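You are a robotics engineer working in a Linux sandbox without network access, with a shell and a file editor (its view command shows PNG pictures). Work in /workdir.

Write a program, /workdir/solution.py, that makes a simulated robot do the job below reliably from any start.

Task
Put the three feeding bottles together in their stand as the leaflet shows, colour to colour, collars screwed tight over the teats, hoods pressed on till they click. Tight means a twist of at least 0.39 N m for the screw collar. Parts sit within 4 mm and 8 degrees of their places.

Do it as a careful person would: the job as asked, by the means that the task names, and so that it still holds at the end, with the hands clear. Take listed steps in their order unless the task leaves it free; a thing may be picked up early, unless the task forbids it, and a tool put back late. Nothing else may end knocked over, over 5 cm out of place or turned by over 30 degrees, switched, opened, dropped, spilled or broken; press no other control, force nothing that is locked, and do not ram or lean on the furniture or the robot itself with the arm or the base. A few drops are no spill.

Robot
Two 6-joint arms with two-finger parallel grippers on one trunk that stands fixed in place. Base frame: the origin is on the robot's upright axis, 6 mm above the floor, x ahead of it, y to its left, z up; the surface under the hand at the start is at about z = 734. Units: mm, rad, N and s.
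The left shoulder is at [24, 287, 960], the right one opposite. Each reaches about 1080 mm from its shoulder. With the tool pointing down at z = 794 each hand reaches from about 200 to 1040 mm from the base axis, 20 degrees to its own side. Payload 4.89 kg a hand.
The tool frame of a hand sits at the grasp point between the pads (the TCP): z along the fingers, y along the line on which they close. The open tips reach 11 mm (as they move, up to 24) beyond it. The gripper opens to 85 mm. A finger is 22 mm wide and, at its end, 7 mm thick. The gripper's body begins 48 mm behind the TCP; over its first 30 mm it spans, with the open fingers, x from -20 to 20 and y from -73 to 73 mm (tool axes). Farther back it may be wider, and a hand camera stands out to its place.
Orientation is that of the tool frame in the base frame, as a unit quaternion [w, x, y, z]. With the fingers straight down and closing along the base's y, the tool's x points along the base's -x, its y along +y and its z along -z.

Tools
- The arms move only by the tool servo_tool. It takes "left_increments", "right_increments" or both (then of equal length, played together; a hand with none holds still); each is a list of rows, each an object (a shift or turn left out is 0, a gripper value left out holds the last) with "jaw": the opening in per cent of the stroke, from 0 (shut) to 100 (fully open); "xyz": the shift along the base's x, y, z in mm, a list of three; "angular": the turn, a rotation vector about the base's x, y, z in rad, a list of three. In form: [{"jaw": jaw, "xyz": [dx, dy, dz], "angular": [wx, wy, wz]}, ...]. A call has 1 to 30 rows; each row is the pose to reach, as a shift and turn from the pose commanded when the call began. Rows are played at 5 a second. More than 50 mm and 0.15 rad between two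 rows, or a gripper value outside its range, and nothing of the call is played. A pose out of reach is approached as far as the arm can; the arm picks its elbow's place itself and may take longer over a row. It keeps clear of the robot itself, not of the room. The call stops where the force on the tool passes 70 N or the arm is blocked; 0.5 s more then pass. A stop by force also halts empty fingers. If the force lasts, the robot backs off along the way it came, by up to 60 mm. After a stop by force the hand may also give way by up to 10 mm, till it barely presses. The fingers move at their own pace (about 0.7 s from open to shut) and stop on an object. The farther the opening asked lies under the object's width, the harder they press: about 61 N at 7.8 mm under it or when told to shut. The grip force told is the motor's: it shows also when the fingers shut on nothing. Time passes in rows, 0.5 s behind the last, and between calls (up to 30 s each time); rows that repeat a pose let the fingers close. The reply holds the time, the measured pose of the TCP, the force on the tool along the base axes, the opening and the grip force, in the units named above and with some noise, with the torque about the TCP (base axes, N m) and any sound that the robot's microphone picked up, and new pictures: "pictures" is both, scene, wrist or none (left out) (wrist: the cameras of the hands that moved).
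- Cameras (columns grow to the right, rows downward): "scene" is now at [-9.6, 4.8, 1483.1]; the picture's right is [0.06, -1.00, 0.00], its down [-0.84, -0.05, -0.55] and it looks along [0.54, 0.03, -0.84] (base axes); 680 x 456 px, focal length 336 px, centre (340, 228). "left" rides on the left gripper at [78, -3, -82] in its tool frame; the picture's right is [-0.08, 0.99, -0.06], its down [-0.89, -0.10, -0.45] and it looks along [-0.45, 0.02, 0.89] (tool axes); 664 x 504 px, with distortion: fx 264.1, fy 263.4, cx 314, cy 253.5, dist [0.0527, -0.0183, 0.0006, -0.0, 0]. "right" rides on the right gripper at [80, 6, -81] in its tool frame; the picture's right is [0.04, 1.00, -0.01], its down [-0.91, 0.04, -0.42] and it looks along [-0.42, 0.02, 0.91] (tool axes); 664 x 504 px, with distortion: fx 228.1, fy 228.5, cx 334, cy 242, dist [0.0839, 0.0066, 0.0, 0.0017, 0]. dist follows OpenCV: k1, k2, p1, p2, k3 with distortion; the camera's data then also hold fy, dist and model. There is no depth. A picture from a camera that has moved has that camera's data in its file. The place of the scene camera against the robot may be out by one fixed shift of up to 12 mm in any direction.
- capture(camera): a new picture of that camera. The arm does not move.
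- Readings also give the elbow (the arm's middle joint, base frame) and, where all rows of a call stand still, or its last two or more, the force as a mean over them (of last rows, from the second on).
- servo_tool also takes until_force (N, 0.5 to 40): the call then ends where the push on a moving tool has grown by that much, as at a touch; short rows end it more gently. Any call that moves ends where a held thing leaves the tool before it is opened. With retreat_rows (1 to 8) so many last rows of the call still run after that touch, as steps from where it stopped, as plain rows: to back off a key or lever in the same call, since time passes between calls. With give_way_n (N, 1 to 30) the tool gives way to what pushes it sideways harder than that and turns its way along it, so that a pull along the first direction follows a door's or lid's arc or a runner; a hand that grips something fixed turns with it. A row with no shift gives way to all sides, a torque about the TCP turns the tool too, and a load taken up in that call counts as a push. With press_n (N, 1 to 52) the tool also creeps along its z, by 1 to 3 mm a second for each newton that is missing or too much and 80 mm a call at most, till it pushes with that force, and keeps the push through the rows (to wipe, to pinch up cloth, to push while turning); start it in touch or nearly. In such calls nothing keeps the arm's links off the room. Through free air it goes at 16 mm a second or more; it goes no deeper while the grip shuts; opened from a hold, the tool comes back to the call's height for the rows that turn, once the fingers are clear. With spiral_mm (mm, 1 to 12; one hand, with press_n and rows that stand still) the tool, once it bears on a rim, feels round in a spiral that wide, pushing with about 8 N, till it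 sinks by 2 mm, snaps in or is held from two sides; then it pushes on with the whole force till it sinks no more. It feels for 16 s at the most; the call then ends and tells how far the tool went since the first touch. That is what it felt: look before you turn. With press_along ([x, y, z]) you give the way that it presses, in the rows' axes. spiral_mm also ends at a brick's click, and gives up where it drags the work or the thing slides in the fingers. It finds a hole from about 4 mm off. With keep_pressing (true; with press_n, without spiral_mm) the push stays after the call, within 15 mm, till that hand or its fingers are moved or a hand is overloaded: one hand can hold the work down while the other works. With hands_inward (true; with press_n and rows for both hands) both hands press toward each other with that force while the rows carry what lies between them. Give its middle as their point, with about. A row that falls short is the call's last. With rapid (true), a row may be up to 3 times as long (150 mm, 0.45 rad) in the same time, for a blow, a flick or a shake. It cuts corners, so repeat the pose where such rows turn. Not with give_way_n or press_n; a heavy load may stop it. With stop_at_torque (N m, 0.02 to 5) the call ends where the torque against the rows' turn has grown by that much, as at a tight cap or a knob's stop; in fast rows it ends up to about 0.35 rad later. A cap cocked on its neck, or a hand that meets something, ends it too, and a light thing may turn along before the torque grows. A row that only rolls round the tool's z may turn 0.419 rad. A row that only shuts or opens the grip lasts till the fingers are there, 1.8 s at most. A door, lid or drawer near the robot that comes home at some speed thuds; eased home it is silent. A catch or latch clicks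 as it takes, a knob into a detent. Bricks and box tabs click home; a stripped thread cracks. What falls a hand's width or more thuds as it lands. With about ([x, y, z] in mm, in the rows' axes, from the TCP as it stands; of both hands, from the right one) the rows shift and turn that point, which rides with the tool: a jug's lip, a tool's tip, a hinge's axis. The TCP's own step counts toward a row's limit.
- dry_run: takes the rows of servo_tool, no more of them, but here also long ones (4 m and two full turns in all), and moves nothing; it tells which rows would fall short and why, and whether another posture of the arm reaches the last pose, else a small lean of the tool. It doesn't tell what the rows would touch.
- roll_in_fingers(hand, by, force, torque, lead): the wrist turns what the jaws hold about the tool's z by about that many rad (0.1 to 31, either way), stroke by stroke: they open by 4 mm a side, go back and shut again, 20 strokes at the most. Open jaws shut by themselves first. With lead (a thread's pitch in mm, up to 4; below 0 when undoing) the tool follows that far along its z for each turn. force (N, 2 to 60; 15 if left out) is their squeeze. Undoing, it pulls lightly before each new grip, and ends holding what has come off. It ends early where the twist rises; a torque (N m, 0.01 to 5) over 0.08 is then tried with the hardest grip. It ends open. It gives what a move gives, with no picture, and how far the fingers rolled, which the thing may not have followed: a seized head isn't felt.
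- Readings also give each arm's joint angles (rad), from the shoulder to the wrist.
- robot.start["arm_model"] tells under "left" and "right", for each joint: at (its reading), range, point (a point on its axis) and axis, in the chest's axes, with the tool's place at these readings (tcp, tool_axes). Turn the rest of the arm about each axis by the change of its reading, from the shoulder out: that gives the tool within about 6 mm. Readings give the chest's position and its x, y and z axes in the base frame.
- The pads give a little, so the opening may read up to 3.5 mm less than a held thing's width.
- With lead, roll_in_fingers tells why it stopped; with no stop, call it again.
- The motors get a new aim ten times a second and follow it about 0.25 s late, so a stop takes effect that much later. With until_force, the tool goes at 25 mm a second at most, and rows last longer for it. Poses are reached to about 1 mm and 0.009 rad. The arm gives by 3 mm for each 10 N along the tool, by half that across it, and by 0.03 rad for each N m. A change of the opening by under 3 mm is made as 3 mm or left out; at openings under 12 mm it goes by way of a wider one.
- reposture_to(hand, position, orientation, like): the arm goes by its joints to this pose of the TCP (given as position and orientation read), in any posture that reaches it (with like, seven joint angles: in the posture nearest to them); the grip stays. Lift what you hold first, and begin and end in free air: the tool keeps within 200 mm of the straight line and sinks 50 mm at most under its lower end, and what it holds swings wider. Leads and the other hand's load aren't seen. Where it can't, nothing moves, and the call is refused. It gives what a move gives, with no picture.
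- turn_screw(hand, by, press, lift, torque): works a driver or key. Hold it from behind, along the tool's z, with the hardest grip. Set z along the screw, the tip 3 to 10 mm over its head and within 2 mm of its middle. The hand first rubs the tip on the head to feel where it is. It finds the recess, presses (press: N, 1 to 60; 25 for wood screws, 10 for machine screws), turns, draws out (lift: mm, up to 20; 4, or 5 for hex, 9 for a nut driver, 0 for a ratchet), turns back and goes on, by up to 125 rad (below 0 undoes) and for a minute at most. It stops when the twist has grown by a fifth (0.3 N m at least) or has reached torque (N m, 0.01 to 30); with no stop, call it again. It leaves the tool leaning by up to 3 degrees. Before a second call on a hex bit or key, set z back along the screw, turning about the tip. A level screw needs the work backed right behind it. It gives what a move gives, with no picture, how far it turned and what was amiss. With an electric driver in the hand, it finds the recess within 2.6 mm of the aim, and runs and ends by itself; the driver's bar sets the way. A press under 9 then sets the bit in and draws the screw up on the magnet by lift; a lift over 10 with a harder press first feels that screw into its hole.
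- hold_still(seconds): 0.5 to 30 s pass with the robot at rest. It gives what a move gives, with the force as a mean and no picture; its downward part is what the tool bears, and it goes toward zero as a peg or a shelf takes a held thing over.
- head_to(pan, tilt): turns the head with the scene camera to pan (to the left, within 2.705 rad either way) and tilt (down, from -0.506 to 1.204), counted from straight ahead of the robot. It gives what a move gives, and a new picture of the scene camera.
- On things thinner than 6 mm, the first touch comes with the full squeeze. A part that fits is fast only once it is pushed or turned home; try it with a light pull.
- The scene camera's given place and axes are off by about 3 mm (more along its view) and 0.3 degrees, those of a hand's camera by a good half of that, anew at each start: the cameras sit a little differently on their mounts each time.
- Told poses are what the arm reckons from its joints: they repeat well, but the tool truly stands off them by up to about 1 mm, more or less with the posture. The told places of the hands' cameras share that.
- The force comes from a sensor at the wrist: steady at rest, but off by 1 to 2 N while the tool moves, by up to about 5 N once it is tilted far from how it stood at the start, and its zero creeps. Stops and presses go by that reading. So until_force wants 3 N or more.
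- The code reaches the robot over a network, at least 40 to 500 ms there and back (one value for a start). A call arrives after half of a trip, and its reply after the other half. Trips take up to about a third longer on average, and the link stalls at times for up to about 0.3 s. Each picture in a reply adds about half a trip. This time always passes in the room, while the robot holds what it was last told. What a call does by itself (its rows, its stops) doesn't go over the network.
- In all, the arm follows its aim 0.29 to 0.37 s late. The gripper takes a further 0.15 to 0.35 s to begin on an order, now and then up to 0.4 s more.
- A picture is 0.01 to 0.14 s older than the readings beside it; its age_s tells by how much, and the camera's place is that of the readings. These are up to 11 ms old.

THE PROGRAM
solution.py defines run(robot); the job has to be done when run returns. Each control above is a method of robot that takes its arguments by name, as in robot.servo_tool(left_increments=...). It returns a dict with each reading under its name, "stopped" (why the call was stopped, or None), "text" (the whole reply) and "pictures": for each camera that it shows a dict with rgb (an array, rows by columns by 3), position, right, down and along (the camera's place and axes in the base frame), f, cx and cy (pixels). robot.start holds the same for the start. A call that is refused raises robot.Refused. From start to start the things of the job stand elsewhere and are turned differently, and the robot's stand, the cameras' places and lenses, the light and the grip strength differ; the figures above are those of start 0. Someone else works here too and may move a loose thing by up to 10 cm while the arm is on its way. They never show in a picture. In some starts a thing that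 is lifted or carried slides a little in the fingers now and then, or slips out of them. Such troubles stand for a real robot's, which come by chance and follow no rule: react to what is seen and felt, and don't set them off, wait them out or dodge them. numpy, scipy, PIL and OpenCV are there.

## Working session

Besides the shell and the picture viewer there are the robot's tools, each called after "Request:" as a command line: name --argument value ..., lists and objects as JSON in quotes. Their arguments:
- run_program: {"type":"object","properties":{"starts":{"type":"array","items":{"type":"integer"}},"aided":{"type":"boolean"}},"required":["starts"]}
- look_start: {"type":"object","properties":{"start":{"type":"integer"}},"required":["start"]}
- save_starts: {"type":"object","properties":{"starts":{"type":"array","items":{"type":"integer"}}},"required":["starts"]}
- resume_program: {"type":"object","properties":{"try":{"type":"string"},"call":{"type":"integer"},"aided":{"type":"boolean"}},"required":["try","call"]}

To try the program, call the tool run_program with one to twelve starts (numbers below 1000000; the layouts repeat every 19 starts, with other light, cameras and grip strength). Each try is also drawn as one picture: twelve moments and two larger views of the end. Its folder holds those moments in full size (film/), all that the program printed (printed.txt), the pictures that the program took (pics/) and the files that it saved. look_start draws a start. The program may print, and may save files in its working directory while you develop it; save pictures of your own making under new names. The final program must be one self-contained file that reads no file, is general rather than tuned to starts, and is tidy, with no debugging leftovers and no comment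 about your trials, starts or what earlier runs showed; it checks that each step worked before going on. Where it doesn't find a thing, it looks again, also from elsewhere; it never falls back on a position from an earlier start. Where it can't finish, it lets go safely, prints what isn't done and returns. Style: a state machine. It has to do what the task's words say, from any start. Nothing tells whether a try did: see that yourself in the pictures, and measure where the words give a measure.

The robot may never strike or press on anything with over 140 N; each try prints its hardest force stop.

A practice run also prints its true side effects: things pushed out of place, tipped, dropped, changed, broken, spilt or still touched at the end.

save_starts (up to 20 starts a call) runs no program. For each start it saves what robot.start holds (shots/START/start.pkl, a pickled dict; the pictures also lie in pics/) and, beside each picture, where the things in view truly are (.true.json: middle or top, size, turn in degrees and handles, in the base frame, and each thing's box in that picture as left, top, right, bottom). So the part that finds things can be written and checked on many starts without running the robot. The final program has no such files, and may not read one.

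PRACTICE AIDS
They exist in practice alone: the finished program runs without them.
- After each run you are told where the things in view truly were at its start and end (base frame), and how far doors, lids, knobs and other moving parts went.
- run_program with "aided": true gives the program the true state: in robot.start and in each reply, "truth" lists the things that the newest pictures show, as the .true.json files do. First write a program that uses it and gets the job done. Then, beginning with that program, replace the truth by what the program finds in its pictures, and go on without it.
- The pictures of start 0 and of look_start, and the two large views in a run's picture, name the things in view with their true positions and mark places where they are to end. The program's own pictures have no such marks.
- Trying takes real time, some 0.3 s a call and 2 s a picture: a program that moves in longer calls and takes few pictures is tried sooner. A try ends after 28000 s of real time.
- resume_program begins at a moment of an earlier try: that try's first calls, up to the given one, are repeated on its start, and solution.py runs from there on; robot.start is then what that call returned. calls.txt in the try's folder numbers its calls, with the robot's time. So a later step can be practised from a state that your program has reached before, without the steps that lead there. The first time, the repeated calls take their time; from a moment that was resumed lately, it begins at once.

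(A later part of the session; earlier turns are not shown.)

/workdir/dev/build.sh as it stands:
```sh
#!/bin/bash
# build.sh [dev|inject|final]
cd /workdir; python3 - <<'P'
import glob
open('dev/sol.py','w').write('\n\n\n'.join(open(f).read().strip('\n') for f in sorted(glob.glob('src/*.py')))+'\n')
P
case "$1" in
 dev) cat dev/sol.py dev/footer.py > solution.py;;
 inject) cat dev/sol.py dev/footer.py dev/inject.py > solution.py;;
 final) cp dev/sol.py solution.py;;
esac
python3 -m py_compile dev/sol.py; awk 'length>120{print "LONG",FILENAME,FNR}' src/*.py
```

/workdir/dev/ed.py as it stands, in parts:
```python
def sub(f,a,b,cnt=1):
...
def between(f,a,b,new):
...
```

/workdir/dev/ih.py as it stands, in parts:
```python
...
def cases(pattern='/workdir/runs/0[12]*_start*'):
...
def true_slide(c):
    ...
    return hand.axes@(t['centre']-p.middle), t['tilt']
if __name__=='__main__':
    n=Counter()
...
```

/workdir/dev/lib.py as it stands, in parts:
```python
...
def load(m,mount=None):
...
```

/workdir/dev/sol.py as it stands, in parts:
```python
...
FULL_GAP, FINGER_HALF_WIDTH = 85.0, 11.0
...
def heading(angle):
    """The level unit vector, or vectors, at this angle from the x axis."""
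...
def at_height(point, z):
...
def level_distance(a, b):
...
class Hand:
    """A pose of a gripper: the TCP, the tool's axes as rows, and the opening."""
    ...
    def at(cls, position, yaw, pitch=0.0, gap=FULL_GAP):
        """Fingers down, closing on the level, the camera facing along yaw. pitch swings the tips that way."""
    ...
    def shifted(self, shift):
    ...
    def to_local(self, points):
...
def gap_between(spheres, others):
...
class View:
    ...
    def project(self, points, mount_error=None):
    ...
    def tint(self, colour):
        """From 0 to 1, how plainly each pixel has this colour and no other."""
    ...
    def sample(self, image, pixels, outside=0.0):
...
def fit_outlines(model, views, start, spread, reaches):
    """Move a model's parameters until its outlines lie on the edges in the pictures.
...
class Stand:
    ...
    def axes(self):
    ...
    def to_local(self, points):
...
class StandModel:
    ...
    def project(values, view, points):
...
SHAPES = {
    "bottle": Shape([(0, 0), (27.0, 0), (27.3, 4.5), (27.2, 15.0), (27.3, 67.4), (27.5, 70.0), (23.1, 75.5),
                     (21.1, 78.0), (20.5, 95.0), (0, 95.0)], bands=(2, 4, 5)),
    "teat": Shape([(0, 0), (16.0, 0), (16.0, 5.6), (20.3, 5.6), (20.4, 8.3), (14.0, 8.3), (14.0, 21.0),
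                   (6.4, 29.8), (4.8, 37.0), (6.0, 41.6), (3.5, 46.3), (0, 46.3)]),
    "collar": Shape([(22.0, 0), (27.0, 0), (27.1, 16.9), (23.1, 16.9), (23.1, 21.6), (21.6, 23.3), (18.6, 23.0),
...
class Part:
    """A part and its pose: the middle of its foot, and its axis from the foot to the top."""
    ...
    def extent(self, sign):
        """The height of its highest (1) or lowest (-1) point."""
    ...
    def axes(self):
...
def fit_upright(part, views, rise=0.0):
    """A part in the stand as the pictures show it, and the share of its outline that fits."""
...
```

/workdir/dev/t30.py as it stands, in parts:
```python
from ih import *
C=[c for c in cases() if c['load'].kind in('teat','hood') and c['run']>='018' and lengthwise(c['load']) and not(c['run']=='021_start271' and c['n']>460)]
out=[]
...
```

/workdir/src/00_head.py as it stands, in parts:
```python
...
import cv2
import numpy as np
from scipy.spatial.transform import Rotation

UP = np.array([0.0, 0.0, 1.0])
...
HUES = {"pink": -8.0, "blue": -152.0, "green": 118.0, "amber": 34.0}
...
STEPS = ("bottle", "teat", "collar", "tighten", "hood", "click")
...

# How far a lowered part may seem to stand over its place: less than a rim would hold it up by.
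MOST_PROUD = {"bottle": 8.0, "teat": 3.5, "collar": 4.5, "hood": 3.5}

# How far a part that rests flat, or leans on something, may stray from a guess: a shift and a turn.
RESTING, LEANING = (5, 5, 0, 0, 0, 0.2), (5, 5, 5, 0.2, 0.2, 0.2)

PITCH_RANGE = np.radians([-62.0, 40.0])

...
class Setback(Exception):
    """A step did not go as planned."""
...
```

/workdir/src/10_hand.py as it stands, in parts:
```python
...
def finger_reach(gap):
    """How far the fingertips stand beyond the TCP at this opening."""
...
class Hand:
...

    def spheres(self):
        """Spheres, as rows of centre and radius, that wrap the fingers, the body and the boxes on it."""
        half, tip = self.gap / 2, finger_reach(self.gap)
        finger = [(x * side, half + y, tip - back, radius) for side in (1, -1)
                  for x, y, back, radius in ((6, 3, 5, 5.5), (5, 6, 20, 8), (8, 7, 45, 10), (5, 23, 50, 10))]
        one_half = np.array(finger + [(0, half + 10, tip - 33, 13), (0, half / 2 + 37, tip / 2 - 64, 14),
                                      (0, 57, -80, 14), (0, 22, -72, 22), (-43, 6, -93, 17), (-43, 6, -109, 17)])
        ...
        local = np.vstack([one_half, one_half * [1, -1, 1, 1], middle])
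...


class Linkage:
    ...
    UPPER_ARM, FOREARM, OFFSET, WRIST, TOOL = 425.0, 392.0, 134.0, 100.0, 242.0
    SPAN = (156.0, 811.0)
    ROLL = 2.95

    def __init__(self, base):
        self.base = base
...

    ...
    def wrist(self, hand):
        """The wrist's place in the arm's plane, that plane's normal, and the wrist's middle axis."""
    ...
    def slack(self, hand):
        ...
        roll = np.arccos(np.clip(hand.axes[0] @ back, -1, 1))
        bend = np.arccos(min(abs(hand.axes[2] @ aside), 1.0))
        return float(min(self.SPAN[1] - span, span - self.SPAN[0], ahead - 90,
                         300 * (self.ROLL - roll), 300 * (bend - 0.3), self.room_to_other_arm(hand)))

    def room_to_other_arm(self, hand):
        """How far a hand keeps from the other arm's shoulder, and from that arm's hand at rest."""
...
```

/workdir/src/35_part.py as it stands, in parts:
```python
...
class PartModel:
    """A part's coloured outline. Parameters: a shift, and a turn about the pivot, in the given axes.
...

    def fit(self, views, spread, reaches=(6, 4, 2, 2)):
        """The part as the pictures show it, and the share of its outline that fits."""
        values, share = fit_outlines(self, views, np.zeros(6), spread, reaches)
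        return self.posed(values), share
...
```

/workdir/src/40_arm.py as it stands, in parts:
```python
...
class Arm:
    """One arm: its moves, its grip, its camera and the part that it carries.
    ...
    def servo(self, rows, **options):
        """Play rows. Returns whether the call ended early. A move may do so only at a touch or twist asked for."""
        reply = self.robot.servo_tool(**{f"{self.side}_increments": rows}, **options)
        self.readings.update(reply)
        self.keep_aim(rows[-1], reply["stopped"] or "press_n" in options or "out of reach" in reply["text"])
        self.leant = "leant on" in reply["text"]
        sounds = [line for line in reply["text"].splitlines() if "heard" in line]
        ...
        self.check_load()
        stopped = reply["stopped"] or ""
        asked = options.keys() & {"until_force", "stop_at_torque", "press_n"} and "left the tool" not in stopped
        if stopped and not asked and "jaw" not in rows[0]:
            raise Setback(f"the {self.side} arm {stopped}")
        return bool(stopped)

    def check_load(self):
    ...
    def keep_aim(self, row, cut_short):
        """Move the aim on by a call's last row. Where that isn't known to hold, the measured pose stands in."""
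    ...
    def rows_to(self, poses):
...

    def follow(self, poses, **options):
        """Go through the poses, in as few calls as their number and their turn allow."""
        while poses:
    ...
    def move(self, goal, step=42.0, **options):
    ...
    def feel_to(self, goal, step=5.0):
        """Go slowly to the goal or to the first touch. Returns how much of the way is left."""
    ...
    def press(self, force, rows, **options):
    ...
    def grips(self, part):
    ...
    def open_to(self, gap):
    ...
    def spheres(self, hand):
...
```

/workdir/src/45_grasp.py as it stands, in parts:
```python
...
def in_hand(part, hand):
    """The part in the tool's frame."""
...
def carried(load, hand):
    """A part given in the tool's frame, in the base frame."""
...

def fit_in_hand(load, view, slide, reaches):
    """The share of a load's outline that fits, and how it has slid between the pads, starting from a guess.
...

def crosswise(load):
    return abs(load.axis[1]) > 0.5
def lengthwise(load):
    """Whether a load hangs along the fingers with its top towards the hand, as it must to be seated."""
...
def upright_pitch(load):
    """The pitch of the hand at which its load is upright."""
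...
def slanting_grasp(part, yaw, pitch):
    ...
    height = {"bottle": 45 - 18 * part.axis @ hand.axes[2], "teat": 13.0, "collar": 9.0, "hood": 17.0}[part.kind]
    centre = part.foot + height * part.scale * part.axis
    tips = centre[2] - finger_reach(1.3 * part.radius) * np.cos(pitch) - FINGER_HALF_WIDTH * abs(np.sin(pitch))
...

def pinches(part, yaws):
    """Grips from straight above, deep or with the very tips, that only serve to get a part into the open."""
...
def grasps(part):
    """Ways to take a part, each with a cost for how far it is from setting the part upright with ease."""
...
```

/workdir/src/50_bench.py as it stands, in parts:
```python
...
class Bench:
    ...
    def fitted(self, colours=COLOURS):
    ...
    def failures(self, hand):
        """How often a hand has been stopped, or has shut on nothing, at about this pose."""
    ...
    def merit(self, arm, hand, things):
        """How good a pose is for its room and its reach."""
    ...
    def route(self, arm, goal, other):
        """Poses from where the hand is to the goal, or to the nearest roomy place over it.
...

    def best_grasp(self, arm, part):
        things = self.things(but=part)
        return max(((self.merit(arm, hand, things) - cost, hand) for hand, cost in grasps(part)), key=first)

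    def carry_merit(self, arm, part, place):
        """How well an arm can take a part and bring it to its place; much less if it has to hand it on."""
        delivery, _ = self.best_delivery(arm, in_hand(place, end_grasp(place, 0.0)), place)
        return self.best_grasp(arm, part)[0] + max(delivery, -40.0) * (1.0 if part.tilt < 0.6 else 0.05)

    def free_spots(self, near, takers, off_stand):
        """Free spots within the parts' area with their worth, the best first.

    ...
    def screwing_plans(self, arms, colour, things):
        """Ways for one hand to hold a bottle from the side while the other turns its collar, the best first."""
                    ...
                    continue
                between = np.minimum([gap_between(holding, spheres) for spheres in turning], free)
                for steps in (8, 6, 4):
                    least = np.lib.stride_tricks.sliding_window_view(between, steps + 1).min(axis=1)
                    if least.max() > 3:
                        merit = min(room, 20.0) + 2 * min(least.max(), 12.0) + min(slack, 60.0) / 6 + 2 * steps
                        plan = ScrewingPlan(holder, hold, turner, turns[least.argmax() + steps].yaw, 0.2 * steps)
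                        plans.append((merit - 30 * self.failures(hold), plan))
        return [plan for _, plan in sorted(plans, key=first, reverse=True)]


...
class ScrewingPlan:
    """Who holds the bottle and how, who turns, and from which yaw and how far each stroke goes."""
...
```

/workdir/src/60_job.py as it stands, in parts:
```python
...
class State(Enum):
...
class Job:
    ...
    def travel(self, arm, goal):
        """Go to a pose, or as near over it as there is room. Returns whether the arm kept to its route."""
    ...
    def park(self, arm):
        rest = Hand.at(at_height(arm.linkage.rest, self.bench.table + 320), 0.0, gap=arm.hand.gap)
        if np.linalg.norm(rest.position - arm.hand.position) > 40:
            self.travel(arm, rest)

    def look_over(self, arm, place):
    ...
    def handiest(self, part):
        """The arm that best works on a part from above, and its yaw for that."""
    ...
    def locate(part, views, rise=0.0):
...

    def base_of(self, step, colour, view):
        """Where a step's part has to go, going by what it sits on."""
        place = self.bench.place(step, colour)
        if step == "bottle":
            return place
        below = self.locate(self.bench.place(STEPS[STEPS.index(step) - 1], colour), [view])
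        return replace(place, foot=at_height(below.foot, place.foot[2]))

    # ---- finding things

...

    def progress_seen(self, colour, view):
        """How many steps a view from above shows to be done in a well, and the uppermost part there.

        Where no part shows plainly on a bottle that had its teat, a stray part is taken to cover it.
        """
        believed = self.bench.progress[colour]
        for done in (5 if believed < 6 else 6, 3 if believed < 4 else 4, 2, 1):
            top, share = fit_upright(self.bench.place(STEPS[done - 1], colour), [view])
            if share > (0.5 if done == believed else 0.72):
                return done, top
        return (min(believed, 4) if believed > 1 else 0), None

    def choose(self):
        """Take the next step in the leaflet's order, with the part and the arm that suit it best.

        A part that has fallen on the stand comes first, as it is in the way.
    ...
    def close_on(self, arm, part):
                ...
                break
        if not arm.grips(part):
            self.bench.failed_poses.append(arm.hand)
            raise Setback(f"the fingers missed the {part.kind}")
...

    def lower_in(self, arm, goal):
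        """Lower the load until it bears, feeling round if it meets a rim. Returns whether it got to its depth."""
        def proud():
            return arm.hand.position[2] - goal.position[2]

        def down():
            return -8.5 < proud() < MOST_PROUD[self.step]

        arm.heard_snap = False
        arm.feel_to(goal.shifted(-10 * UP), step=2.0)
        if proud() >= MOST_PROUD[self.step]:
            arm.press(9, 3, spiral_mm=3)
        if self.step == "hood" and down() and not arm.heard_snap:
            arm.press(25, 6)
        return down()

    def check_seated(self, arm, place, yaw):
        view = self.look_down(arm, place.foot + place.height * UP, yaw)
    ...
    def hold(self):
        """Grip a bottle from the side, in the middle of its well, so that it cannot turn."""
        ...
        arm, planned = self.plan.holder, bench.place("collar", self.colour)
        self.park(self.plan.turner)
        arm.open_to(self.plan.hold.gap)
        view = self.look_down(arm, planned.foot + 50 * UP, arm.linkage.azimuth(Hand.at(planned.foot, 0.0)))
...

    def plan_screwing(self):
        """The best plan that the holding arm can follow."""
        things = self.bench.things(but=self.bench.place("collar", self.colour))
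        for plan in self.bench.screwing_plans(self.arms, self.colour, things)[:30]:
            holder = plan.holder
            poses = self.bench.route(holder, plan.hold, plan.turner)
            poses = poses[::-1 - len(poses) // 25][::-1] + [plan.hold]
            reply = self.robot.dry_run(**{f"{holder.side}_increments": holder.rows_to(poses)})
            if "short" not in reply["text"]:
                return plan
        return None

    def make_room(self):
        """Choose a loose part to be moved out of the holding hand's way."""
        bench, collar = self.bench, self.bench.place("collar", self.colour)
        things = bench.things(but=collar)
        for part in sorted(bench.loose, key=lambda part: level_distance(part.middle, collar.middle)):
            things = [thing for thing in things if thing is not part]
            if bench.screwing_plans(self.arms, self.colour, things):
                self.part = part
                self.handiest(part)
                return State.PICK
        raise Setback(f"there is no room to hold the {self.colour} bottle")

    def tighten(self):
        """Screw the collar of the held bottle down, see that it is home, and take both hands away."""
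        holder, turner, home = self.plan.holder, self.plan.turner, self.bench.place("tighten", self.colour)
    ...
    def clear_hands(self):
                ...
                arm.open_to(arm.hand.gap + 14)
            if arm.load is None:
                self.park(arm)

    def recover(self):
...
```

View /workdir/pics/v1.png

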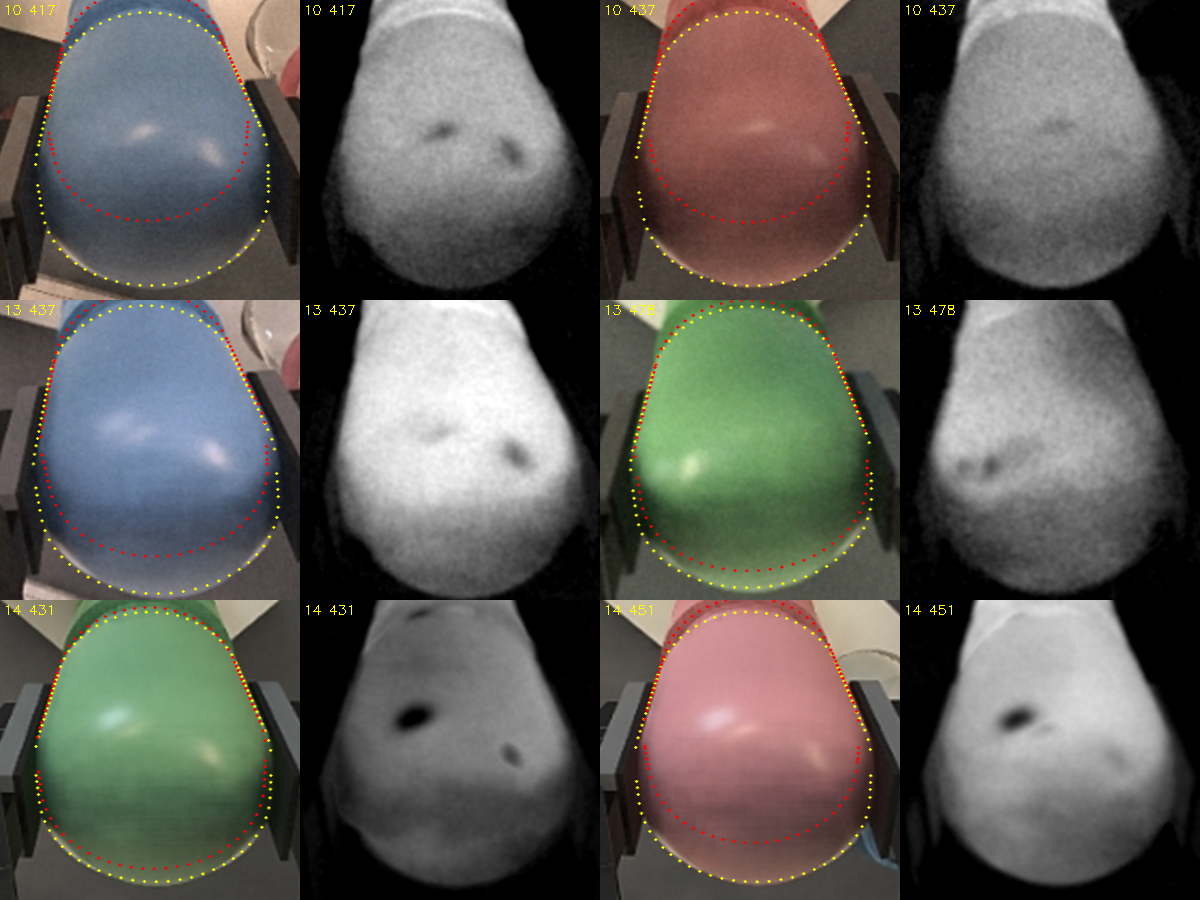

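```bash
cd /workdir && cat dev/ed.py && python3 - <<'P'
p='src/45_grasp.py'; s=open(p).read()
a=s.index('def fit_in_hand'); b=s.index('def crosswise')
new='''def fit_in_hand(load, view, way, amount, reaches):
    """The share of a load's outline that fits, and the load, from the guess that it has slid so much in this way.

    The rounded and shaded outline of a teat or a hood can only tell one way of sliding at a time.
    """
    hand, part = view.hand, carried(load, view.hand)
    squash = min(hand.gap / (29.2 * load.scale), 1.0) if load.kind == "teat" else 1.0
    spread = (way if load.kind in ("teat", "hood") else SLIDES.sum(axis=0)) + (0, 1, 0, 0, 0, 0)
    part, share = PartModel(part, hand.axes, part.foot, squash).fit([view], spread, reaches, amount * way)
    return share, in_hand(part, hand)


def seen_in_hand(load, view):
    """The load as it now sits in the fingers, or None if the picture does not tell."""
    fits = []
    for (way, doubt), amount in product(zip(SLIDES, (0.0, 0.1, 0.12)), (0.0, -1.3, 1.3, -2.6, 2.6)):
        share, seen = fit_in_hand(load, view, way, amount, (8, 5, 3, 2, 2))
        fits.append((share - doubt - 0.03 * abs(amount), seen))
        if share > 0.85:
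            break
    share, seen = max(fits, key=first)
    return seen if share > (0.25 if load.kind == "hood" else 0.4) else None


def has_slid(load, view):
    share, seen = fit_in_hand(load, view, SLIDES[0], 0.0, (6, 3, 2))
    return share < 0.25 or abs(seen.foot[0] - load.foot[0]) > 2 or abs(seen.foot[2] - load.foot[2]) > 3.5


'''
open(p,'w').write(s[:a]+new+s[b:])
p='src/35_part.py'; s=open(p).read()
s=s.replace('''    def fit(self, views, spread, reaches=(6, 4, 2, 2)):''','''    def fit(self, views, spread, reaches=(6, 4, 2, 2), start=np.zeros(6)):''').replace('fit_outlines(self, views, np.zeros(6), spread, reaches)','fit_outlines(self, views, start, spread, reaches)')
open(p,'w').write(s)
p='src/00_head.py'; s=open(p).read()
s=s.replace('''PITCH_RANGE =''','''# The ways in which a part can slide between the pads, in the same form: along the fingers, across them, and round.
SLIDES = np.array([(0, 0, 4, 0, 0, 0), (4, 0, 0, 0, 0, 0), (0, 0, 0, 0, 0.08, 0)])

PITCH_RANGE =''')
open(p,'w').write(s)
P
bash dev/build.sh dev; cd dev; cat > t35.py <<'P'
from ih import *
from multiprocessing import Pool
C=[c for c in cases() if c['run']>='018' and lengthwise(c['load']) and not(c['run']=='021_start271' and c['n']>460)]
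OFF=[(0,0,0),(0,5,0),(0,-5,0),(0,12,0),(0,-10,0),(5,0,0),(-5,0,0),(0,0,.22),(0,0,-.22)]
def one(i):
    c=C[i]; m=dict(c['m']); m['pic']=dict(m['pic']); v=load(m)['view']; true=c['load']; s=true_slide(c)
    if s is not None and abs(s[0][2])>2.6: true=replace(true,foot=true.foot+[0,0,s[0][2]])
    if c['what']=='slid':
        return [has_slid(replace(true,foot=true.foot-[o[0],0,o[1]],axis=Rotation.from_rotvec([0,o[2],0]).apply(true.axis)),v) for o in OFF]
    R=[]
    for o in OFF:
        r=seen_in_hand(replace(true,foot=true.foot-[o[0],0,o[1]],axis=Rotation.from_rotvec([0,o[2],0]).apply(true.axis)),v)
        R.append([np.nan]*4 if r is None else [*(r.foot-true.foot),np.degrees(upright_pitch(r)-upright_pitch(true))])
    return np.array(R)
if __name__=='__main__':
    cv2.setNumThreads(1)
    with Pool(2) as p: R=p.map(one,range(len(C)),4)
    for kind in SHAPES:
        I=[i for i,c in enumerate(C) if c['load'].kind==kind and c['what']=='inhand']
        E=np.array([R[i] for i in I]); bad=~((np.abs(E)<[1.8,1.5,2.6,4]).all(-1))
        print(kind,len(I),'bad per offset',bad.sum(0),'none',np.isnan(E[...,0]).sum(0),'slid says',np.sum([R[i] for i,c in enumerate(C) if c['load'].kind==kind and c['what']=='slid'],0))
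        for i,e,b in zip(I,E,bad):
            if b[0]: print('    ',C[i]['run'],C[i]['n'],e[0])
        for k in range(1,len(OFF)):
            x=E[bad[:,k]&~bad[:,0],k]
            if len(x): print('   off',OFF[k],np.round(x[:3],1).tolist())
P
time OMP_NUM_THREADS=1 OPENBLAS_NUM_THREADS=1 python3 t35.py
```

```text
def sub(f,a,b,cnt=1):
    f='/workdir/'+f; s=open(f).read(); assert s.count(a)>=1,(f,a); open(f,'w').write(s.replace(a,b,cnt))
def between(f,a,b,new):
    f='/workdir/'+f; s=open(f).read(); i=s.index(a); j=s.index(b,i) if b else len(s); open(f,'w').write(s[:i]+new+s[j:])
bottle 60 bad per offset [ 0  0  2 27 25  1  1  0  4] none [0 0 0 0 0 0 0 0 0] slid says [ 0 52 34 60 60 60 60 40 39]
   off (0, -5, 0) [[-1.4, 0.3, 3.1, 0.1], [-1.3, -0.3, 3.1, 0.5]]
   off (0, 12, 0) [[0.2, -0.3, -3.2, -0.8], [0.1, -0.2, -3.4, -0.6], [0.3, -0.1, -3.6, -0.5]]
   off (0, -10, 0) [[-1.4, -0.1, 3.2, 0.3], [-1.0, 0.0, 2.7, 0.3], [-1.4, -0.2, 3.7, 0.5]]
   off (5, 0, 0) [[-2.6, -0.3, -1.1, -3.0]]
   off (-5, 0, 0) [[2.8, -0.3, -0.1, 0.9]]
   off (0, 0, -0.22) [[-12.5, -0.3, -4.9, -10.8], [-9.3, 0.2, -4.0, -7.5], [-9.3, 0.1, -2.8, -7.6]]
teat 61 bad per offset [ 0  0  0  1  0  5  1 24  9] none [0 0 0 1 0 1 1 0 0] slid says [ 0 57 55 58 48 55 54 56 44]
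   off (0, 12, 0) [[nan, nan, nan, nan]]
   off (5, 0, 0) [[-5.0, 0.2, 7.3, -0.0], [-5.0, 0.8, 3.6, -0.0], [nan, nan, nan, nan]]
   off (-5, 0, 0) [[nan, nan, nan, nan]]
   off (0, 0, 0.22) [[-0.0, -0.2, 6.1, 12.6], [-0.0, -0.1, 6.2, 12.6], [0.0, -0.3, 7.5, 12.6]]
   off (0, 0, -0.22) [[0.0, 1.0, -3.8, -12.6], [-0.0, -1.0, -4.8, -12.6], [-0.0, -0.4, -5.6, -12.6]]
collar 61 bad per offset [1 1 1 1 1 1 1 1 9] none [0 0 0 0 0 0 0 0 0] slid says [ 0 15 58 49 47 56 58  1  3]
     021_start232 219 [-0.27  0.17 -3.84  0.34]
   off (0, 0, -0.22) [[-1.0, 0.1, 0.8, -6.0], [-1.4, 0.2, 1.2, -5.3], [-0.8, 0.2, 0.6, -4.0]]
hood 53 bad per offset [ 2  2  2  2  1  1  0 16 24] none [0 0 0 0 0 0 0 0 0] slid says [ 0 40  9 15  6 36 41  5 11]
     020_start18 786 [ 0.    0.11 -2.6  -0.  ]
     021_start369 481 [-0.   -0.2  -2.96  0.  ]
   off (5, 0, 0) [[-5.0, -0.4, 11.0, -0.0]]
   off (0, 0, 0.22) [[0.0, 0.1, 2.2, 12.6], [-0.0, 0.4, 1.6, 12.6], [-0.0, 0.3, 1.6, 12.6]]
   off (0, 0, -0.22) [[0.0, 0.0, -3.0, -12.6], [0.0, -0.2, -3.2, -12.6], [0.0, 0.2, -3.1, -12.6]]
real	1m39.353s
user	3m10.921s
sys	0m2.610s
```

```bash
cd /workdir && python3 - <<'P'
import sys; sys.path.insert(0,'dev')
from ed import *
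between('src/45_grasp.py','def seen_in_hand','def has_slid','''def seen_in_hand(load, view):
    """The load as it now sits in the fingers, or None if the picture does not tell."""
    fits = []
    for (way, doubt), amount in product(zip(SLIDES, (0.0, 0.08, 0.08)), (0.0, -1.3, 1.3, -2.6, 2.6)):
        share, seen = fit_in_hand(load, view, way, amount, (8, 5, 3, 2, 2))
        fits.append((share - doubt - 0.02 * abs(amount), seen, way))
    _, seen, way = max(fits, key=first)
    share, seen = fit_in_hand(seen, view, way, 0.0, (4, 3, 2, 2))
    return seen if share > (0.3 if load.kind == "hood" else 0.4) else None


''')
P
bash dev/build.sh dev; cd dev; time OMP_NUM_THREADS=1 OPENBLAS_NUM_THREADS=1 python3 t35.py
```

```text
bottle 60 bad per offset [0 0 1 0 1 1 1 0 1] none [0 0 0 0 0 0 0 0 0] slid says [ 0 52 34 60 60 60 60 40 39]
   off (0, -5, 0) [[-1.3, 0.3, 2.7, 0.0]]
   off (0, -10, 0) [[-1.4, 0.3, 3.2, 0.1]]
   off (5, 0, 0) [[-2.2, -0.3, -1.4, -2.8]]
   off (-5, 0, 0) [[1.9, -0.3, -0.3, 0.2]]
   off (0, 0, -0.22) [[-11.9, -0.3, -6.1, -10.7]]
teat 61 bad per offset [ 0  0  1  1  0  3  0 20  6] none [0 0 0 0 0 0 0 1 0] slid says [ 0 57 55 58 48 55 54 56 44]
   off (0, -5, 0) [[0.0, -0.4, 5.0, 8.6]]
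   off (0, 12, 0) [[-0.0, 0.1, -12.0, -32.7]]
   off (5, 0, 0) [[-5.0, 0.8, 3.6, -0.0], [-5.0, 0.6, 8.7, 0.0], [-5.0, 0.6, 9.2, -0.0]]
   off (0, 0, 0.22) [[-0.0, -0.2, 6.1, 12.6], [0.0, -0.4, 7.6, 12.6], [0.0, -0.3, 6.6, 12.6]]
   off (0, 0, -0.22) [[-0.0, -1.1, -5.1, -12.6], [0.0, -0.5, -4.8, -12.6], [-0.0, -0.8, -2.4, -12.6]]
collar 61 bad per offset [1 1 1 1 1 1 1 1 1] none [0 0 0 0 0 0 0 0 0] slid says [ 0 15 58 49 47 56 58  1  3]
     021_start232 219 [-0.28  0.23 -3.8   0.4 ]
hood 53 bad per offset [ 3  2  2  2  2  1  0  6 10] none [0 0 0 0 0 0 0 0 0] slid says [ 0 40  9 15  6 36 41  5 11]
     020_start18 786 [ 0.    0.12 -2.6  -0.  ]
     021_start326 434 [ 0.    0.39  0.   -4.05]
     021_start369 481 [ 0.   -0.23 -3.    0.  ]
   off (0, 0, 0.22) [[-0.0, 0.5, 1.6, 12.6], [0.0, -0.4, 0.0, 5.5], [0.0, 0.1, 0.0, 5.1]]
   off (0, 0, -0.22) [[0.0, -0.0, -3.6, -12.6], [-0.0, 0.4, -2.9, -12.6], [0.0, -0.1, -2.7, -12.6]]
real	3m36.156s
user	7m1.039s
sys	0m2.795s
```

```bash
cd /workdir && sed -i 's/zip(SLIDES, (0.0, 0.08, 0.08))/zip(SLIDES, (0.0, 0.08, 0.11))/' src/45_grasp.py && bash dev/build.sh dev && cd dev && cat > t36.py <<'P'
from ih import *
E=[]
for c in cases():
    if c['load'].kind!='collar' or c['what']!='inhand' or not c['m']['truth']: continue
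    m=load(c['m']); v=m['view']; s=c['load'].scale
    aim=v.hand.position-58*heading(v.hand.yaw)
    near=lambda n:min([t for t in m['truth'] if t['name']==n],key=lambda t:level_distance(t['centre'],aim),default=None)
    b,t=near('feeding bottle'),near('latex teat')
    if b is None or level_distance(b['centre'],aim)>20: continue
    table=b['centre'][2]-53.5*s
    g=np.array([*b['centre'][:2],0])+np.random.uniform(-2,2,3)*[1,1,0]
    B=Part('bottle',c['load'].colour,s,at_height(g,table+6*s)); T=Part('teat','amber',s,at_height(g,table+95.3*s))
    pb,sb=fit_upright(B,[v]); pb2,sb2=PartModel(B,core=26).fit([v],(4,4,0,0,0,0),(8,5,3,2)); pt,st=fit_upright(T,[v])
    A=v.hand.axes
    E.append([*(A@(pb.middle-b['centre']))[:2],sb,*(A@(pb2.middle-b['centre']))[:2],sb2,*(A@(pt.middle-t['centre']))[:2],st,level_distance(b['centre'],t['centre']),level_distance(pb2.foot,pt.foot)])
E=np.array(E); print(len(E)); print(E.mean(0)); print(E.std(0)); print(E.min(0)); print(E.max(0))
P
python3 t36.py; cd ..; cat runs/02[01]*/log.txt | grep -v '    \. ' | awk '/lowered/{gsub(/[\[\]]/,""); x+=$5*$5; y+=$6*$6; n++} END{print "rms xy of hand vs goal", sqrt(x/n), sqrt(y/n), n}'
```

```text
53
[-0.11  0.11  0.89 -0.14  0.09  0.9   0.07  0.14  1.    0.93  0.89]
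[0.41 0.58 0.07 0.46 0.58 0.06 0.43 0.51 0.01 0.6  0.47]
[-0.8  -1.27  0.66 -1.01 -1.26  0.75 -1.04 -1.07  0.9   0.    0.13]
[0.76 1.23 0.99 0.78 1.28 1.   0.83 1.15 1.   2.24 1.97]
rms xy of hand vs goal 0.566667 0.609189 153
```

```bash
cd /workdir && python3 - <<'P'
import sys; sys.path.insert(0,'dev')
from ed import *
# ---- head
between('src/00_head.py','# How far a lowered part may seem','# How far a part that rests flat','''# The steps whose parts a part has to be centred on.
CENTRED_ON = {"bottle": (), "teat": ("bottle",), "collar": ("bottle", "teat"), "hood": ("tighten",)}

''')
# ---- arm: a row that falls short ends the move
sub('src/40_arm.py','''        self.keep_aim(rows[-1], reply["stopped"] or "press_n" in options or "out of reach" in reply["text"])
''','''        stopped, fell_short = reply["stopped"] or "", "out of reach" in reply["text"]
        self.keep_aim(rows[-1], stopped or fell_short or "press_n" in options)
''')
sub('src/40_arm.py','''        stopped = reply["stopped"] or ""
        asked''','''        asked''')
sub('src/40_arm.py','''        return bool(stopped)
''','''        return bool(stopped) or fell_short
''')
sub('src/40_arm.py','''        """Play rows. Returns whether the call ended early. A move may do so only at a touch or twist asked for."""''',
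'''        """Play rows. Returns whether the call ended early. A move may be stopped only by a touch or twist asked for."""''')
sub('src/40_arm.py','''        """Go through the poses, in as few calls as their number and their turn allow."""''',
'''        """Go through the poses, in as few calls as their number and their turn allow. Returns whether it ended early."""''')
# ---- job
J='src/60_job.py'
sub(J,'''        if np.linalg.norm(rest.position - arm.hand.position) > 40:
            self.travel(arm, rest)
''','''        if level_distance(rest.position, arm.hand.position) > 40 or arm.hand.position[2] < rest.position[2] - 40:
            if not self.travel(arm, rest):
                raise Setback(f"the {arm.side} arm did not get out of the way")
''')
between(J,'    def base_of','    # ---- finding things','''    def base_of(self, step, colour, view):
        """Where a step's part has to go, going by what it sits on."""
        place = self.bench.place(step, colour)
        feet = [self.locate(self.bench.place(below, colour), [view]).foot for below in CENTRED_ON[step]]
        return replace(place, foot=at_height(np.mean(feet or [place.foot], axis=0), place.foot[2]))

''')
between(J,'    def lower_in','    def check_seated','''    def lower_in(self, arm, goal):
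        """Lower the load until it bears, feeling round if that may be on a rim. Returns whether it got to its depth."""
        def proud():
            return arm.hand.position[2] - goal.position[2]

        arm.heard_snap, leeway = False, 8.0 if self.step == "bottle" else 3.0
        arm.feel_to(goal.shifted(-10 * UP), step=2.0)
        if abs(proud()) > leeway - 0.5 and not arm.heard_snap:
            arm.press(9, 3, spiral_mm=3)
        if self.step == "hood" and -8.5 < proud() < leeway and not arm.heard_snap:
            arm.press(25, 6)
        return -8.5 < proud() < leeway

''')
sub(J,'''        self.park(self.plan.turner)
        arm.open_to(self.plan.hold.gap)''','''        arm.open_to(self.plan.hold.gap)''')
between(J,'    def plan_screwing','    def tighten','''    def plan_screwing(self):
        """The best plan that the holding arm can follow with some room to spare, once the other arm is parked."""
        things = self.bench.things(but=self.bench.place("collar", self.colour))
        for plan in self.bench.screwing_plans(self.arms, self.colour, things)[:40]:
            self.park(plan.turner)
            poses = self.bench.route(plan.holder, plan.hold, plan.turner)
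            swayed = [Hand.at(pose.position, pose.yaw + yaw, pose.pitch + pitch)
                      for pose, yaw, pitch in product((poses[-1], plan.hold), (-0.04, 0.04), (-0.04, 0.04))]
            if plan.holder.can_follow(poses[::-1 - len(poses) // 21][::-1] + swayed):
                return plan
        return None

    def make_room(self):
        """Choose a loose part to be moved out of the holding hand's way."""
        bench, collar = self.bench, self.bench.place("collar", self.colour)
        things = bench.things(but=collar)
        unusable = len(bench.screwing_plans(self.arms, self.colour, things))
        for part in sorted(bench.loose, key=lambda part: level_distance(part.middle, collar.middle)):
            things = [thing for thing in things if thing is not part]
            if len(bench.screwing_plans(self.arms, self.colour, things)) > unusable:
                self.part = part
                self.handiest(part)
                return State.PICK
        raise Setback(f"there is no room to hold the {self.colour} bottle")

''')
sub('src/40_arm.py','''    def follow(self''','''    def can_follow(self, poses):
        return "short" not in self.robot.dry_run(**{f"{self.side}_increments": self.rows_to(poses)})["text"]

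    def follow(self''')
sub(J,'''        if not arm.grips(part):
            self.bench.failed_poses''','''        if not arm.grips(part) or part.kind == "teat" and arm.hand.gap > 36.5 * part.scale:
            self.bench.failed_poses''')
sub(J,'''            if arm.load is None:
                self.park(arm)
''','''            if arm.load is None and abs(arm.hand.pitch) > 0.6:
                arm.move(Hand.at(arm.hand.position, arm.hand.yaw, 0.95 * arm.hand.pitch))
            if arm.load is None:
                self.park(arm)
''')
between(J,'    def progress_seen','    def choose','''    def progress_seen(self, colour, view):
        """How many steps a view from above shows to be done in a well, and the uppermost part there.

        Where colour but no plain part shows on a bottle that had its teat, a stray part is taken to cover it.
        """
        believed = self.bench.progress[colour]
        for done in (5 if believed < 6 else 6, 3 if believed < 4 else 4, 2, 1):
            top, share = fit_upright(self.bench.place(STEPS[done - 1], colour), [view])
            if share > (0.5 if done == believed else 0.72):
                return done, top
        pixels = view.project(self.bench.place("collar", colour).spheres()[:, :3])
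        covered = sum(view.sample(view.tint(hue), pixels).mean() for hue in HUES) > 0.3
        return (min(believed, 4) if believed > 1 and covered else 0), None

''')
# ---- bench: one plan for each hold
between('src/50_bench.py','                between = np.minimum([gap_between','        return [plan for _, plan in sorted','''                between = np.minimum([gap_between(holding, spheres) for spheres in turning], free)
                strokes = [(2 * min(least.max(), 12.0) + 2 * steps, turns[least.argmax() + steps].yaw, 0.2 * steps)
                           for steps in (8, 6, 4) for least in [sliding_window_view(between, steps + 1).min(axis=1)]
                           if least.max() > 3]
                if strokes:
                    merit, *stroke = max(strokes, key=first)
                    merit += min(room, 20.0) + min(slack, 60.0) / 6 - 30 * self.failures(hold)
                    plans.append((merit, ScrewingPlan(holder, hold, turner, *stroke)))
''')
sub('src/00_head.py','import numpy as np\n','import numpy as np\nfrom numpy.lib.stride_tricks import sliding_window_view\n')
P
bash dev/build.sh dev; cat dev/inject.py; cat > dev/t37.py <<'P'
from lib import *
# self clearance (forearm vs hand) over all logged poses
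rows=[]
for d in sorted(glob.glob('/workdir/runs/0[12]*_start*')):
    if not os.path.exists(d+'/job.pkl'): continue
    st,rec=pickle.load(open(d+'/rec.pkl','rb'))
    for n,(name,k,r) in enumerate(rec,1):
        if name!='servo_tool': continue
        h='left' if 'left_increments' in k else 'right'
        a=Arm(None,h,{**st,**r}); hand=a.hand
        body="robot's body" in r['text']
        if abs(hand.pitch)<.3 and not body: continue
        S=a.linkage.spheres(hand); H=hand.spheres()
        D=np.linalg.norm(S[:9,None,:3]-H[None,:,:3],axis=-1)-60-H[None,:,3]; i,j=np.unravel_index(D.argmin(),D.shape)
        rows.append((round(D.min(),1),body,d[-12:],n,int(i),hand.to_local(H[j,:3]).round(),np.array(r[h+'_joint angles'])[3:],round(np.degrees(hand.pitch))))
rows.sort(key=first); seen=Counter()
for r in rows:
    seen[r[2],r[1]]+=1
    if seen[r[2],r[1]]<=2 and (len(seen)<12 or r[1]): print(*r)
P
cd dev; python3 t37.py
```

```text
LONG src/40_arm.py 69

# ======== dev: let go of loads at random moments, to exercise the recovery ========
def _inject(job, proxy):
    rng = np.random.default_rng(int(abs(proxy.start['left_position'][0]) * 1000 + abs(proxy.start['pictures']['left']['f']) * 100) + _SEED)
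    Job.MOST_VISITS[State.RECOVER] = 22; Job.MOST_VISITS[State.SURVEY] = 22
    S = {'at': None, 'k': 0, 'drops': Counter()}
    once = set(); plan0 = Job.plan_screwing; seen0 = Job.progress_seen
    def plan(self):
        if self.colour == 'blue' and 'room' not in once: once.add('room'); return None
        return plan0(self)
    def seen(self, colour, view):
        done, top = seen0(self, colour, view)
        if not self.bench.pending() and colour != 'green' and once.isdisjoint({colour, 'x%d' % (_G['n'] // 12)}):
            once.add(colour); top = replace(top, foot=top.foot + [4, 0, 0])
        return done, top
    if _STATES: Job.plan_screwing = plan; Job.progress_seen = seen
    g0 = grasps; c0 = Job.close_on; picks = Counter()
    def g(part):
        w = g0(part)
        if part.tilt < 0.1 and part in job.bench.loose and picks[part.kind] < 2: return [x for x in w if x[1] == (120.0, 30.0)[picks[part.kind]]]
        return w
    def c(self, arm, part): picks[part.kind] += part.tilt < 0.1; return c0(self, arm, part)
    if _SLANT: globals()['grasps'] = g; Job.close_on = c
    def hook(name, k):
        arm = job.arm; key = arm.side + '_increments'
        if arm.load is None: S['at'] = None; return
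        if name != 'servo_tool' or key not in k or len(k[key]) < 2 or 'press_n' in k: return
        if S['at'] is None:
            S['k'] = 0
            S['at'] = rng.choice(5, p=[.04, .5, .26, .17, .03]) if rng.random() < 0.6 and S['drops'][arm.load.kind] < _MOST + (arm.load.kind == 'collar') and lengthwise(arm.load) else 99
        if S['k'] == S['at']:
            rows = k[key]; i = int(len(rows) * rng.random() ** 0.7)
            rows[i] = {**rows[i], 'jaw': 100.0}; k[key] = rows[:i + 2]; S['drops'][arm.load.kind] += 1
            _log('>> INJECT', arm.load.kind, S['at'], i, len(rows), job.bench.stand.to_local(carried(arm.load, arm.hand).foot + rows[i]['xyz']))
        S['k'] += 1
    return hook
_SEED, _STATES, _MOST, _SLANT = 3, True, 1, True
9.6 False s/015_start2 105 8 [ -0.  57. -80.] [ 1.17  2.71  2.6  -2.06] -62
9.8 False s/015_start2 103 8 [ -0.  57. -80.] [ 1.13  2.78  2.59 -2.11] -62
10.0 True 021_start271 345 8 [  0. -57. -80.] [1.36 3.12 2.61 0.83] 66
10.0 True 021_start271 347 8 [  0. -57. -80.] [1.36 3.12 2.61 0.83] 66
10.5 False s/016_start5 763 8 [ -0. -57. -80.] [1.34 3.13 2.6  0.82] 66
10.5 False s/016_start5 764 8 [ -0. -57. -80.] [1.38 2.97 2.6  0.82] 66
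10.5 False 021_start271 344 8 [ -0. -57. -80.] [1.36 3.15 2.6  0.82] 66
11.3 False 021_start271 282 8 [  0. -57. -80.] [1.41 2.99 2.59 0.81] 66
14.3 True s/016_start5 594 8 [  0.  57. -80.] [ 1.2   2.28  2.6  -1.78] -59
14.5 True s/016_start5 595 8 [ -0.  57. -80.] [ 1.2   2.28  2.6  -1.78] -59
15.6 False /018_start10 289 8 [ -0.  57. -80.] [1.89 3.38 2.53 0.88] 61
15.6 False /018_start10 290 8 [ -0.  57. -80.] [1.89 3.38 2.53 0.88] 61
20.0 False 021_start249 289 8 [  0. -57. -80.] [1.41 2.66 2.49 1.08] 56
20.2 False 021_start249 288 8 [ -0. -57. -80.] [1.4  2.84 2.48 1.06] 56
21.7 False s/016_start1 276 7 [ 84.  -0. -98.] [ 0.76  0.83  2.09 -0.31] -62
22.2 False s/016_start1 280 7 [ 84.   0. -98.] [ 0.65  0.81  2.08 -0.3 ] -62
23.8 False /018_start17 571 7 [  -0.    0. -190.] [2.43 4.26 2.22 0.41] 62
24.0 False /018_start17 508 7 [   0.   -0. -190.] [2.43 4.25 2.22 0.41] 62
26.6 False /017_start12 291 7 [ 84.  -0. -98.] [ 1.    1.    2.12 -0.33] -62
27.3 False /018_start13 312 8 [   0.   -0. -148.] [1.88 3.76 2.42 0.53] 66
27.3 False /018_start13 314 8 [  -0.    0. -148.] [1.88 3.76 2.42 0.54] 66
28.3 False /017_start12 295 7 [ 84.  -0. -98.] [ 0.92  1.    2.1  -0.32] -62
65.7 True /018_start18 214 8 [   0.   -0. -190.] [ 2.77  2.47  1.57 -0.37] 0
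65.7 True /018_start57 213 8 [  -0.   -0. -190.] [ 2.77  2.46  1.57 -0.18] 0
```

```bash
cd /workdir && python3 - <<'P'
import sys; sys.path.insert(0,'dev')
from ed import *
from lib import *
st,rec=pickle.load(open('runs/021_start271/rec.pkl','rb'))
for n,h in((344,'right'),(379,'left'),(219,'right')):
    r=rec[n-1][2]; a=Arm(None,h,{**st,**r}); w,aside,back=a.linkage.wrist(a.hand); print(h,r[h+'_joint angles'][5],np.arccos(a.hand.axes[2]@aside))
sub('src/40_arm.py','''"""Go through the poses, in as few calls as their number and their turn allow. Returns whether it ended early."""''','''"""Go through the poses in as few calls as may be. Returns whether a call ended early, which ends the move."""''')
sub('src/10_hand.py','''    SPAN = (156.0, 811.0)
    ROLL = 2.95
''','''    SPAN, BEND, ROLL = (156.0, 811.0), (0.3, 2.55), 2.95
''')
sub('src/10_hand.py','''        bend = np.arccos(min(abs(hand.axes[2] @ aside), 1.0))
        return float(min(self.SPAN[1] - span, span - self.SPAN[0], ahead - 90,
                         300 * (self.ROLL - roll), 300 * (bend - 0.3), self.room_to_other_arm(hand)))
''','''        bend = np.arccos(np.clip(hand.axes[2] @ aside, -1, 1))
        return float(min(self.SPAN[1] - span, span - self.SPAN[0], ahead - 90, self.room_to_other_arm(hand),
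                         300 * min(self.ROLL - roll, bend - self.BEND[0], self.BEND[1] - bend)))
''')
between('src/50_bench.py','    def best_grasp','    def carry_merit','''    def best_grasp(self, arm, part):
        """The merit and the pose with which an arm best takes a part, and not the bottle that it may lie on."""
        things, ways = self.things(but=part), []
        rims = [bottle.extent(1) for bottle in self.fitted() if bottle.kind == "bottle" and part in self.loose
                and level_distance(bottle.foot, part.middle) < bottle.radius]
        for hand, cost in grasps(part):
            lift = max([0.0] + [rim + 1.5 - hand.lowest_tip(part.radius) for rim in rims])
            ways.append((self.merit(arm, hand.shifted(lift * UP), things) - cost - 8 * lift, hand.shifted(lift * UP)))
        return max(ways, key=first)

''')
sub('src/10_hand.py','''    def spheres(self):
        """Spheres, as rows''','''    def lowest_tip(self, gap):
        """How low the fingertips come when they close to this opening."""
        return self.position[2] + finger_reach(gap) * self.axes[2, 2] - FINGER_HALF_WIDTH * abs(self.axes[0, 2])

    def spheres(self):
        """Spheres, as rows''')
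between('src/45_grasp.py','    centre = part.foot + height * part.scale * part.axis','def pinches','''    hand = hand.shifted(height * part.scale * part.axis)
    back = max(6.0, (part.extent(-1) + 2.0 - hand.lowest_tip(1.3 * part.radius)) / np.cos(pitch))
    return hand.shifted(-back * hand.axes[2])


''')
P
bash dev/build.sh dev; cd dev; python3 t9.py 2>&1 | cut -c1-230
```

```text
right 2.601 2.600337588605346
left 0.534 0.5340677945225512
right 0.508 0.5087862285655141
0 grasp -9.0 [ 291. -327.] 44:l rel-126 p56 room25 sl123 btw10 st0.8 | 10:r rel73 p62 room12 sl80 btw10 st1.6 | 103:l rel23 p56 room26 sl164 btw10 st1.2 2.3
1 grasp -4.0 [331. 362.] 119:r rel-64 p-74 room19 sl70 btw18 st1.2 | 13:l rel8 p-74 room13 sl126 btw13 st1.6 | 91:l rel39 p-74 room18 sl184 btw14 st1.6 2.4
2 grasp 22.0 [855.  15.] 68:l rel-89 p56 room22 sl88 btw7 st1.2 | 5:l rel51 p62 room9 sl66 btw7 st1.6 | 7:l rel65 p56 room16 sl9 btw3 st1.6 1.5
3 grasp 25.0 [ 338. -296.] 117:l rel-42 p62 room17 sl193 btw11 st1.6 | 10:l rel65 p-74 room14 sl63 btw6 st1.6 | 45:r rel116 p56 room27 sl128 btw11 st1.2 2.2
4 grasp 29.0 [ 643. -424.] 59:l rel71 p-74 room17 sl40 btw19 st1.6 | 1:r rel-45 p56 room7 sl105 btw9 st1.2 | 89:r rel-55 p-74 room18 sl111 btw18 st1.2 2.0
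5 grasp 24.0 [ 351. -336.] 128:r rel81 p62 room19 sl63 btw12 st1.6 | 8:l rel-5 p62 room13 sl213 btw9 st1.6 | 71:l rel34 p-74 room20 sl82 btw14 st1.6 2.2
6 grasp 28.0 [ 339. -263.] 94:l rel68 p-74 room17 sl52 btw17 st1.6 | 10:l rel35 p62 room10 sl63 btw8 st1.6 | 56:r rel-57 p-74 room17 sl99 btw16 st1.6 2.2
7 grasp 20.0 [ 336. -365.] 83:l rel65 p-74 room19 sl65 btw14 st1.6 | 20:l rel27 p-68 room14 sl186 btw6 st1.6 | 102:r rel-56 p-74 room20 sl106 btw13 st1.6 2.3
8 grasp 23.0 [433. 176.] 84:l rel58 p-74 room18 sl95 btw16 st1.2 | 9:r rel-23 p62 room10 sl186 btw8 st1.6 | 45:r rel-69 p-74 room15 sl49 btw19 st1.6 2.0
9 grasp 28.0 [510.  19.] 113:l rel60 p-74 room19 sl88 btw18 st1.2 | 9:l rel51 p62 room12 sl66 btw10 st1.6 | 67:r rel-58 p-74 room18 sl95 btw16 st1.6 2.2
10 grasp 22.0 [284. 297.] 117:l rel68 p-74 room18 sl49 btw17 st1.2 | 7:r rel-21 p62 room10 sl170 btw9 st1.6 | 93:r rel-65 p-74 room17 sl62 btw20 st1.6 2.4
11 grasp 28.0 [527.  86.] 70:r rel-37 p56 room21 sl136 btw6 st1.6 | 8:r rel83 p62 room9 sl61 btw6 st1.6 | 87:l rel51 p-74 room17 sl103 btw17 st1.2 2.4
12 grasp 26.0 [691. 101.] 100:r rel-57 p-74 room18 sl98 btw20 st1.2 | 19:r rel-29 p-74 room11 sl113 btw14 st1.6 | 118:l rel60 p-74 room17 sl86 btw12 st1.6 2.5
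13 grasp 23.0 [578. 383.] 116:l rel67 p-74 room18 sl57 btw13 st1.6 | 12:l rel53 p62 room12 sl58 btw9 st1.6 | 77:r rel-59 p-74 room18 sl91 btw16 st1.6 2.3
14 grasp 24.0 [ 359. -414.] 87:r rel-68 p-74 room18 sl52 btw17 st1.6 | 19:r rel-29 p-68 room12 sl195 btw9 st1.6 | 125:l rel62 p-74 room18 sl78 btw21 st1.6 2.4
15 grasp 30.0 [367. 304.] 95:r rel-70 p-74 room16 sl45 btw17 st1.6 | 10:l rel54 p62 room9 sl56 btw7 st1.6 | 103:l rel63 p-74 room16 sl71 btw11 st1.6 2.4
16 grasp 26.0 [372. 387.] 52:r rel-67 p-74 room17 sl56 btw20 st0.8 | 7:l rel-96 p62 room10 sl59 btw8 st1.6 | 58:r rel-24 p56 room23 sl117 btw8 st1.2 2.2
17 grasp 22.0 [507. 168.] 103:l rel50 p-74 room19 sl110 btw17 st1.2 | 11:r rel-44 p62 room12 sl97 btw11 st1.6 | 69:r rel-66 p-74 room19 sl61 btw18 st1.6 2.3
18 grasp -3.0 [ 314. -374.] 138:l rel67 p-74 room19 sl54 btw15 st1.6 | 24:l rel30 p-74 room14 sl71 btw14 st1.6 | 90:r rel-63 p-74 room19 sl72 btw21 st1.6 2.4
```

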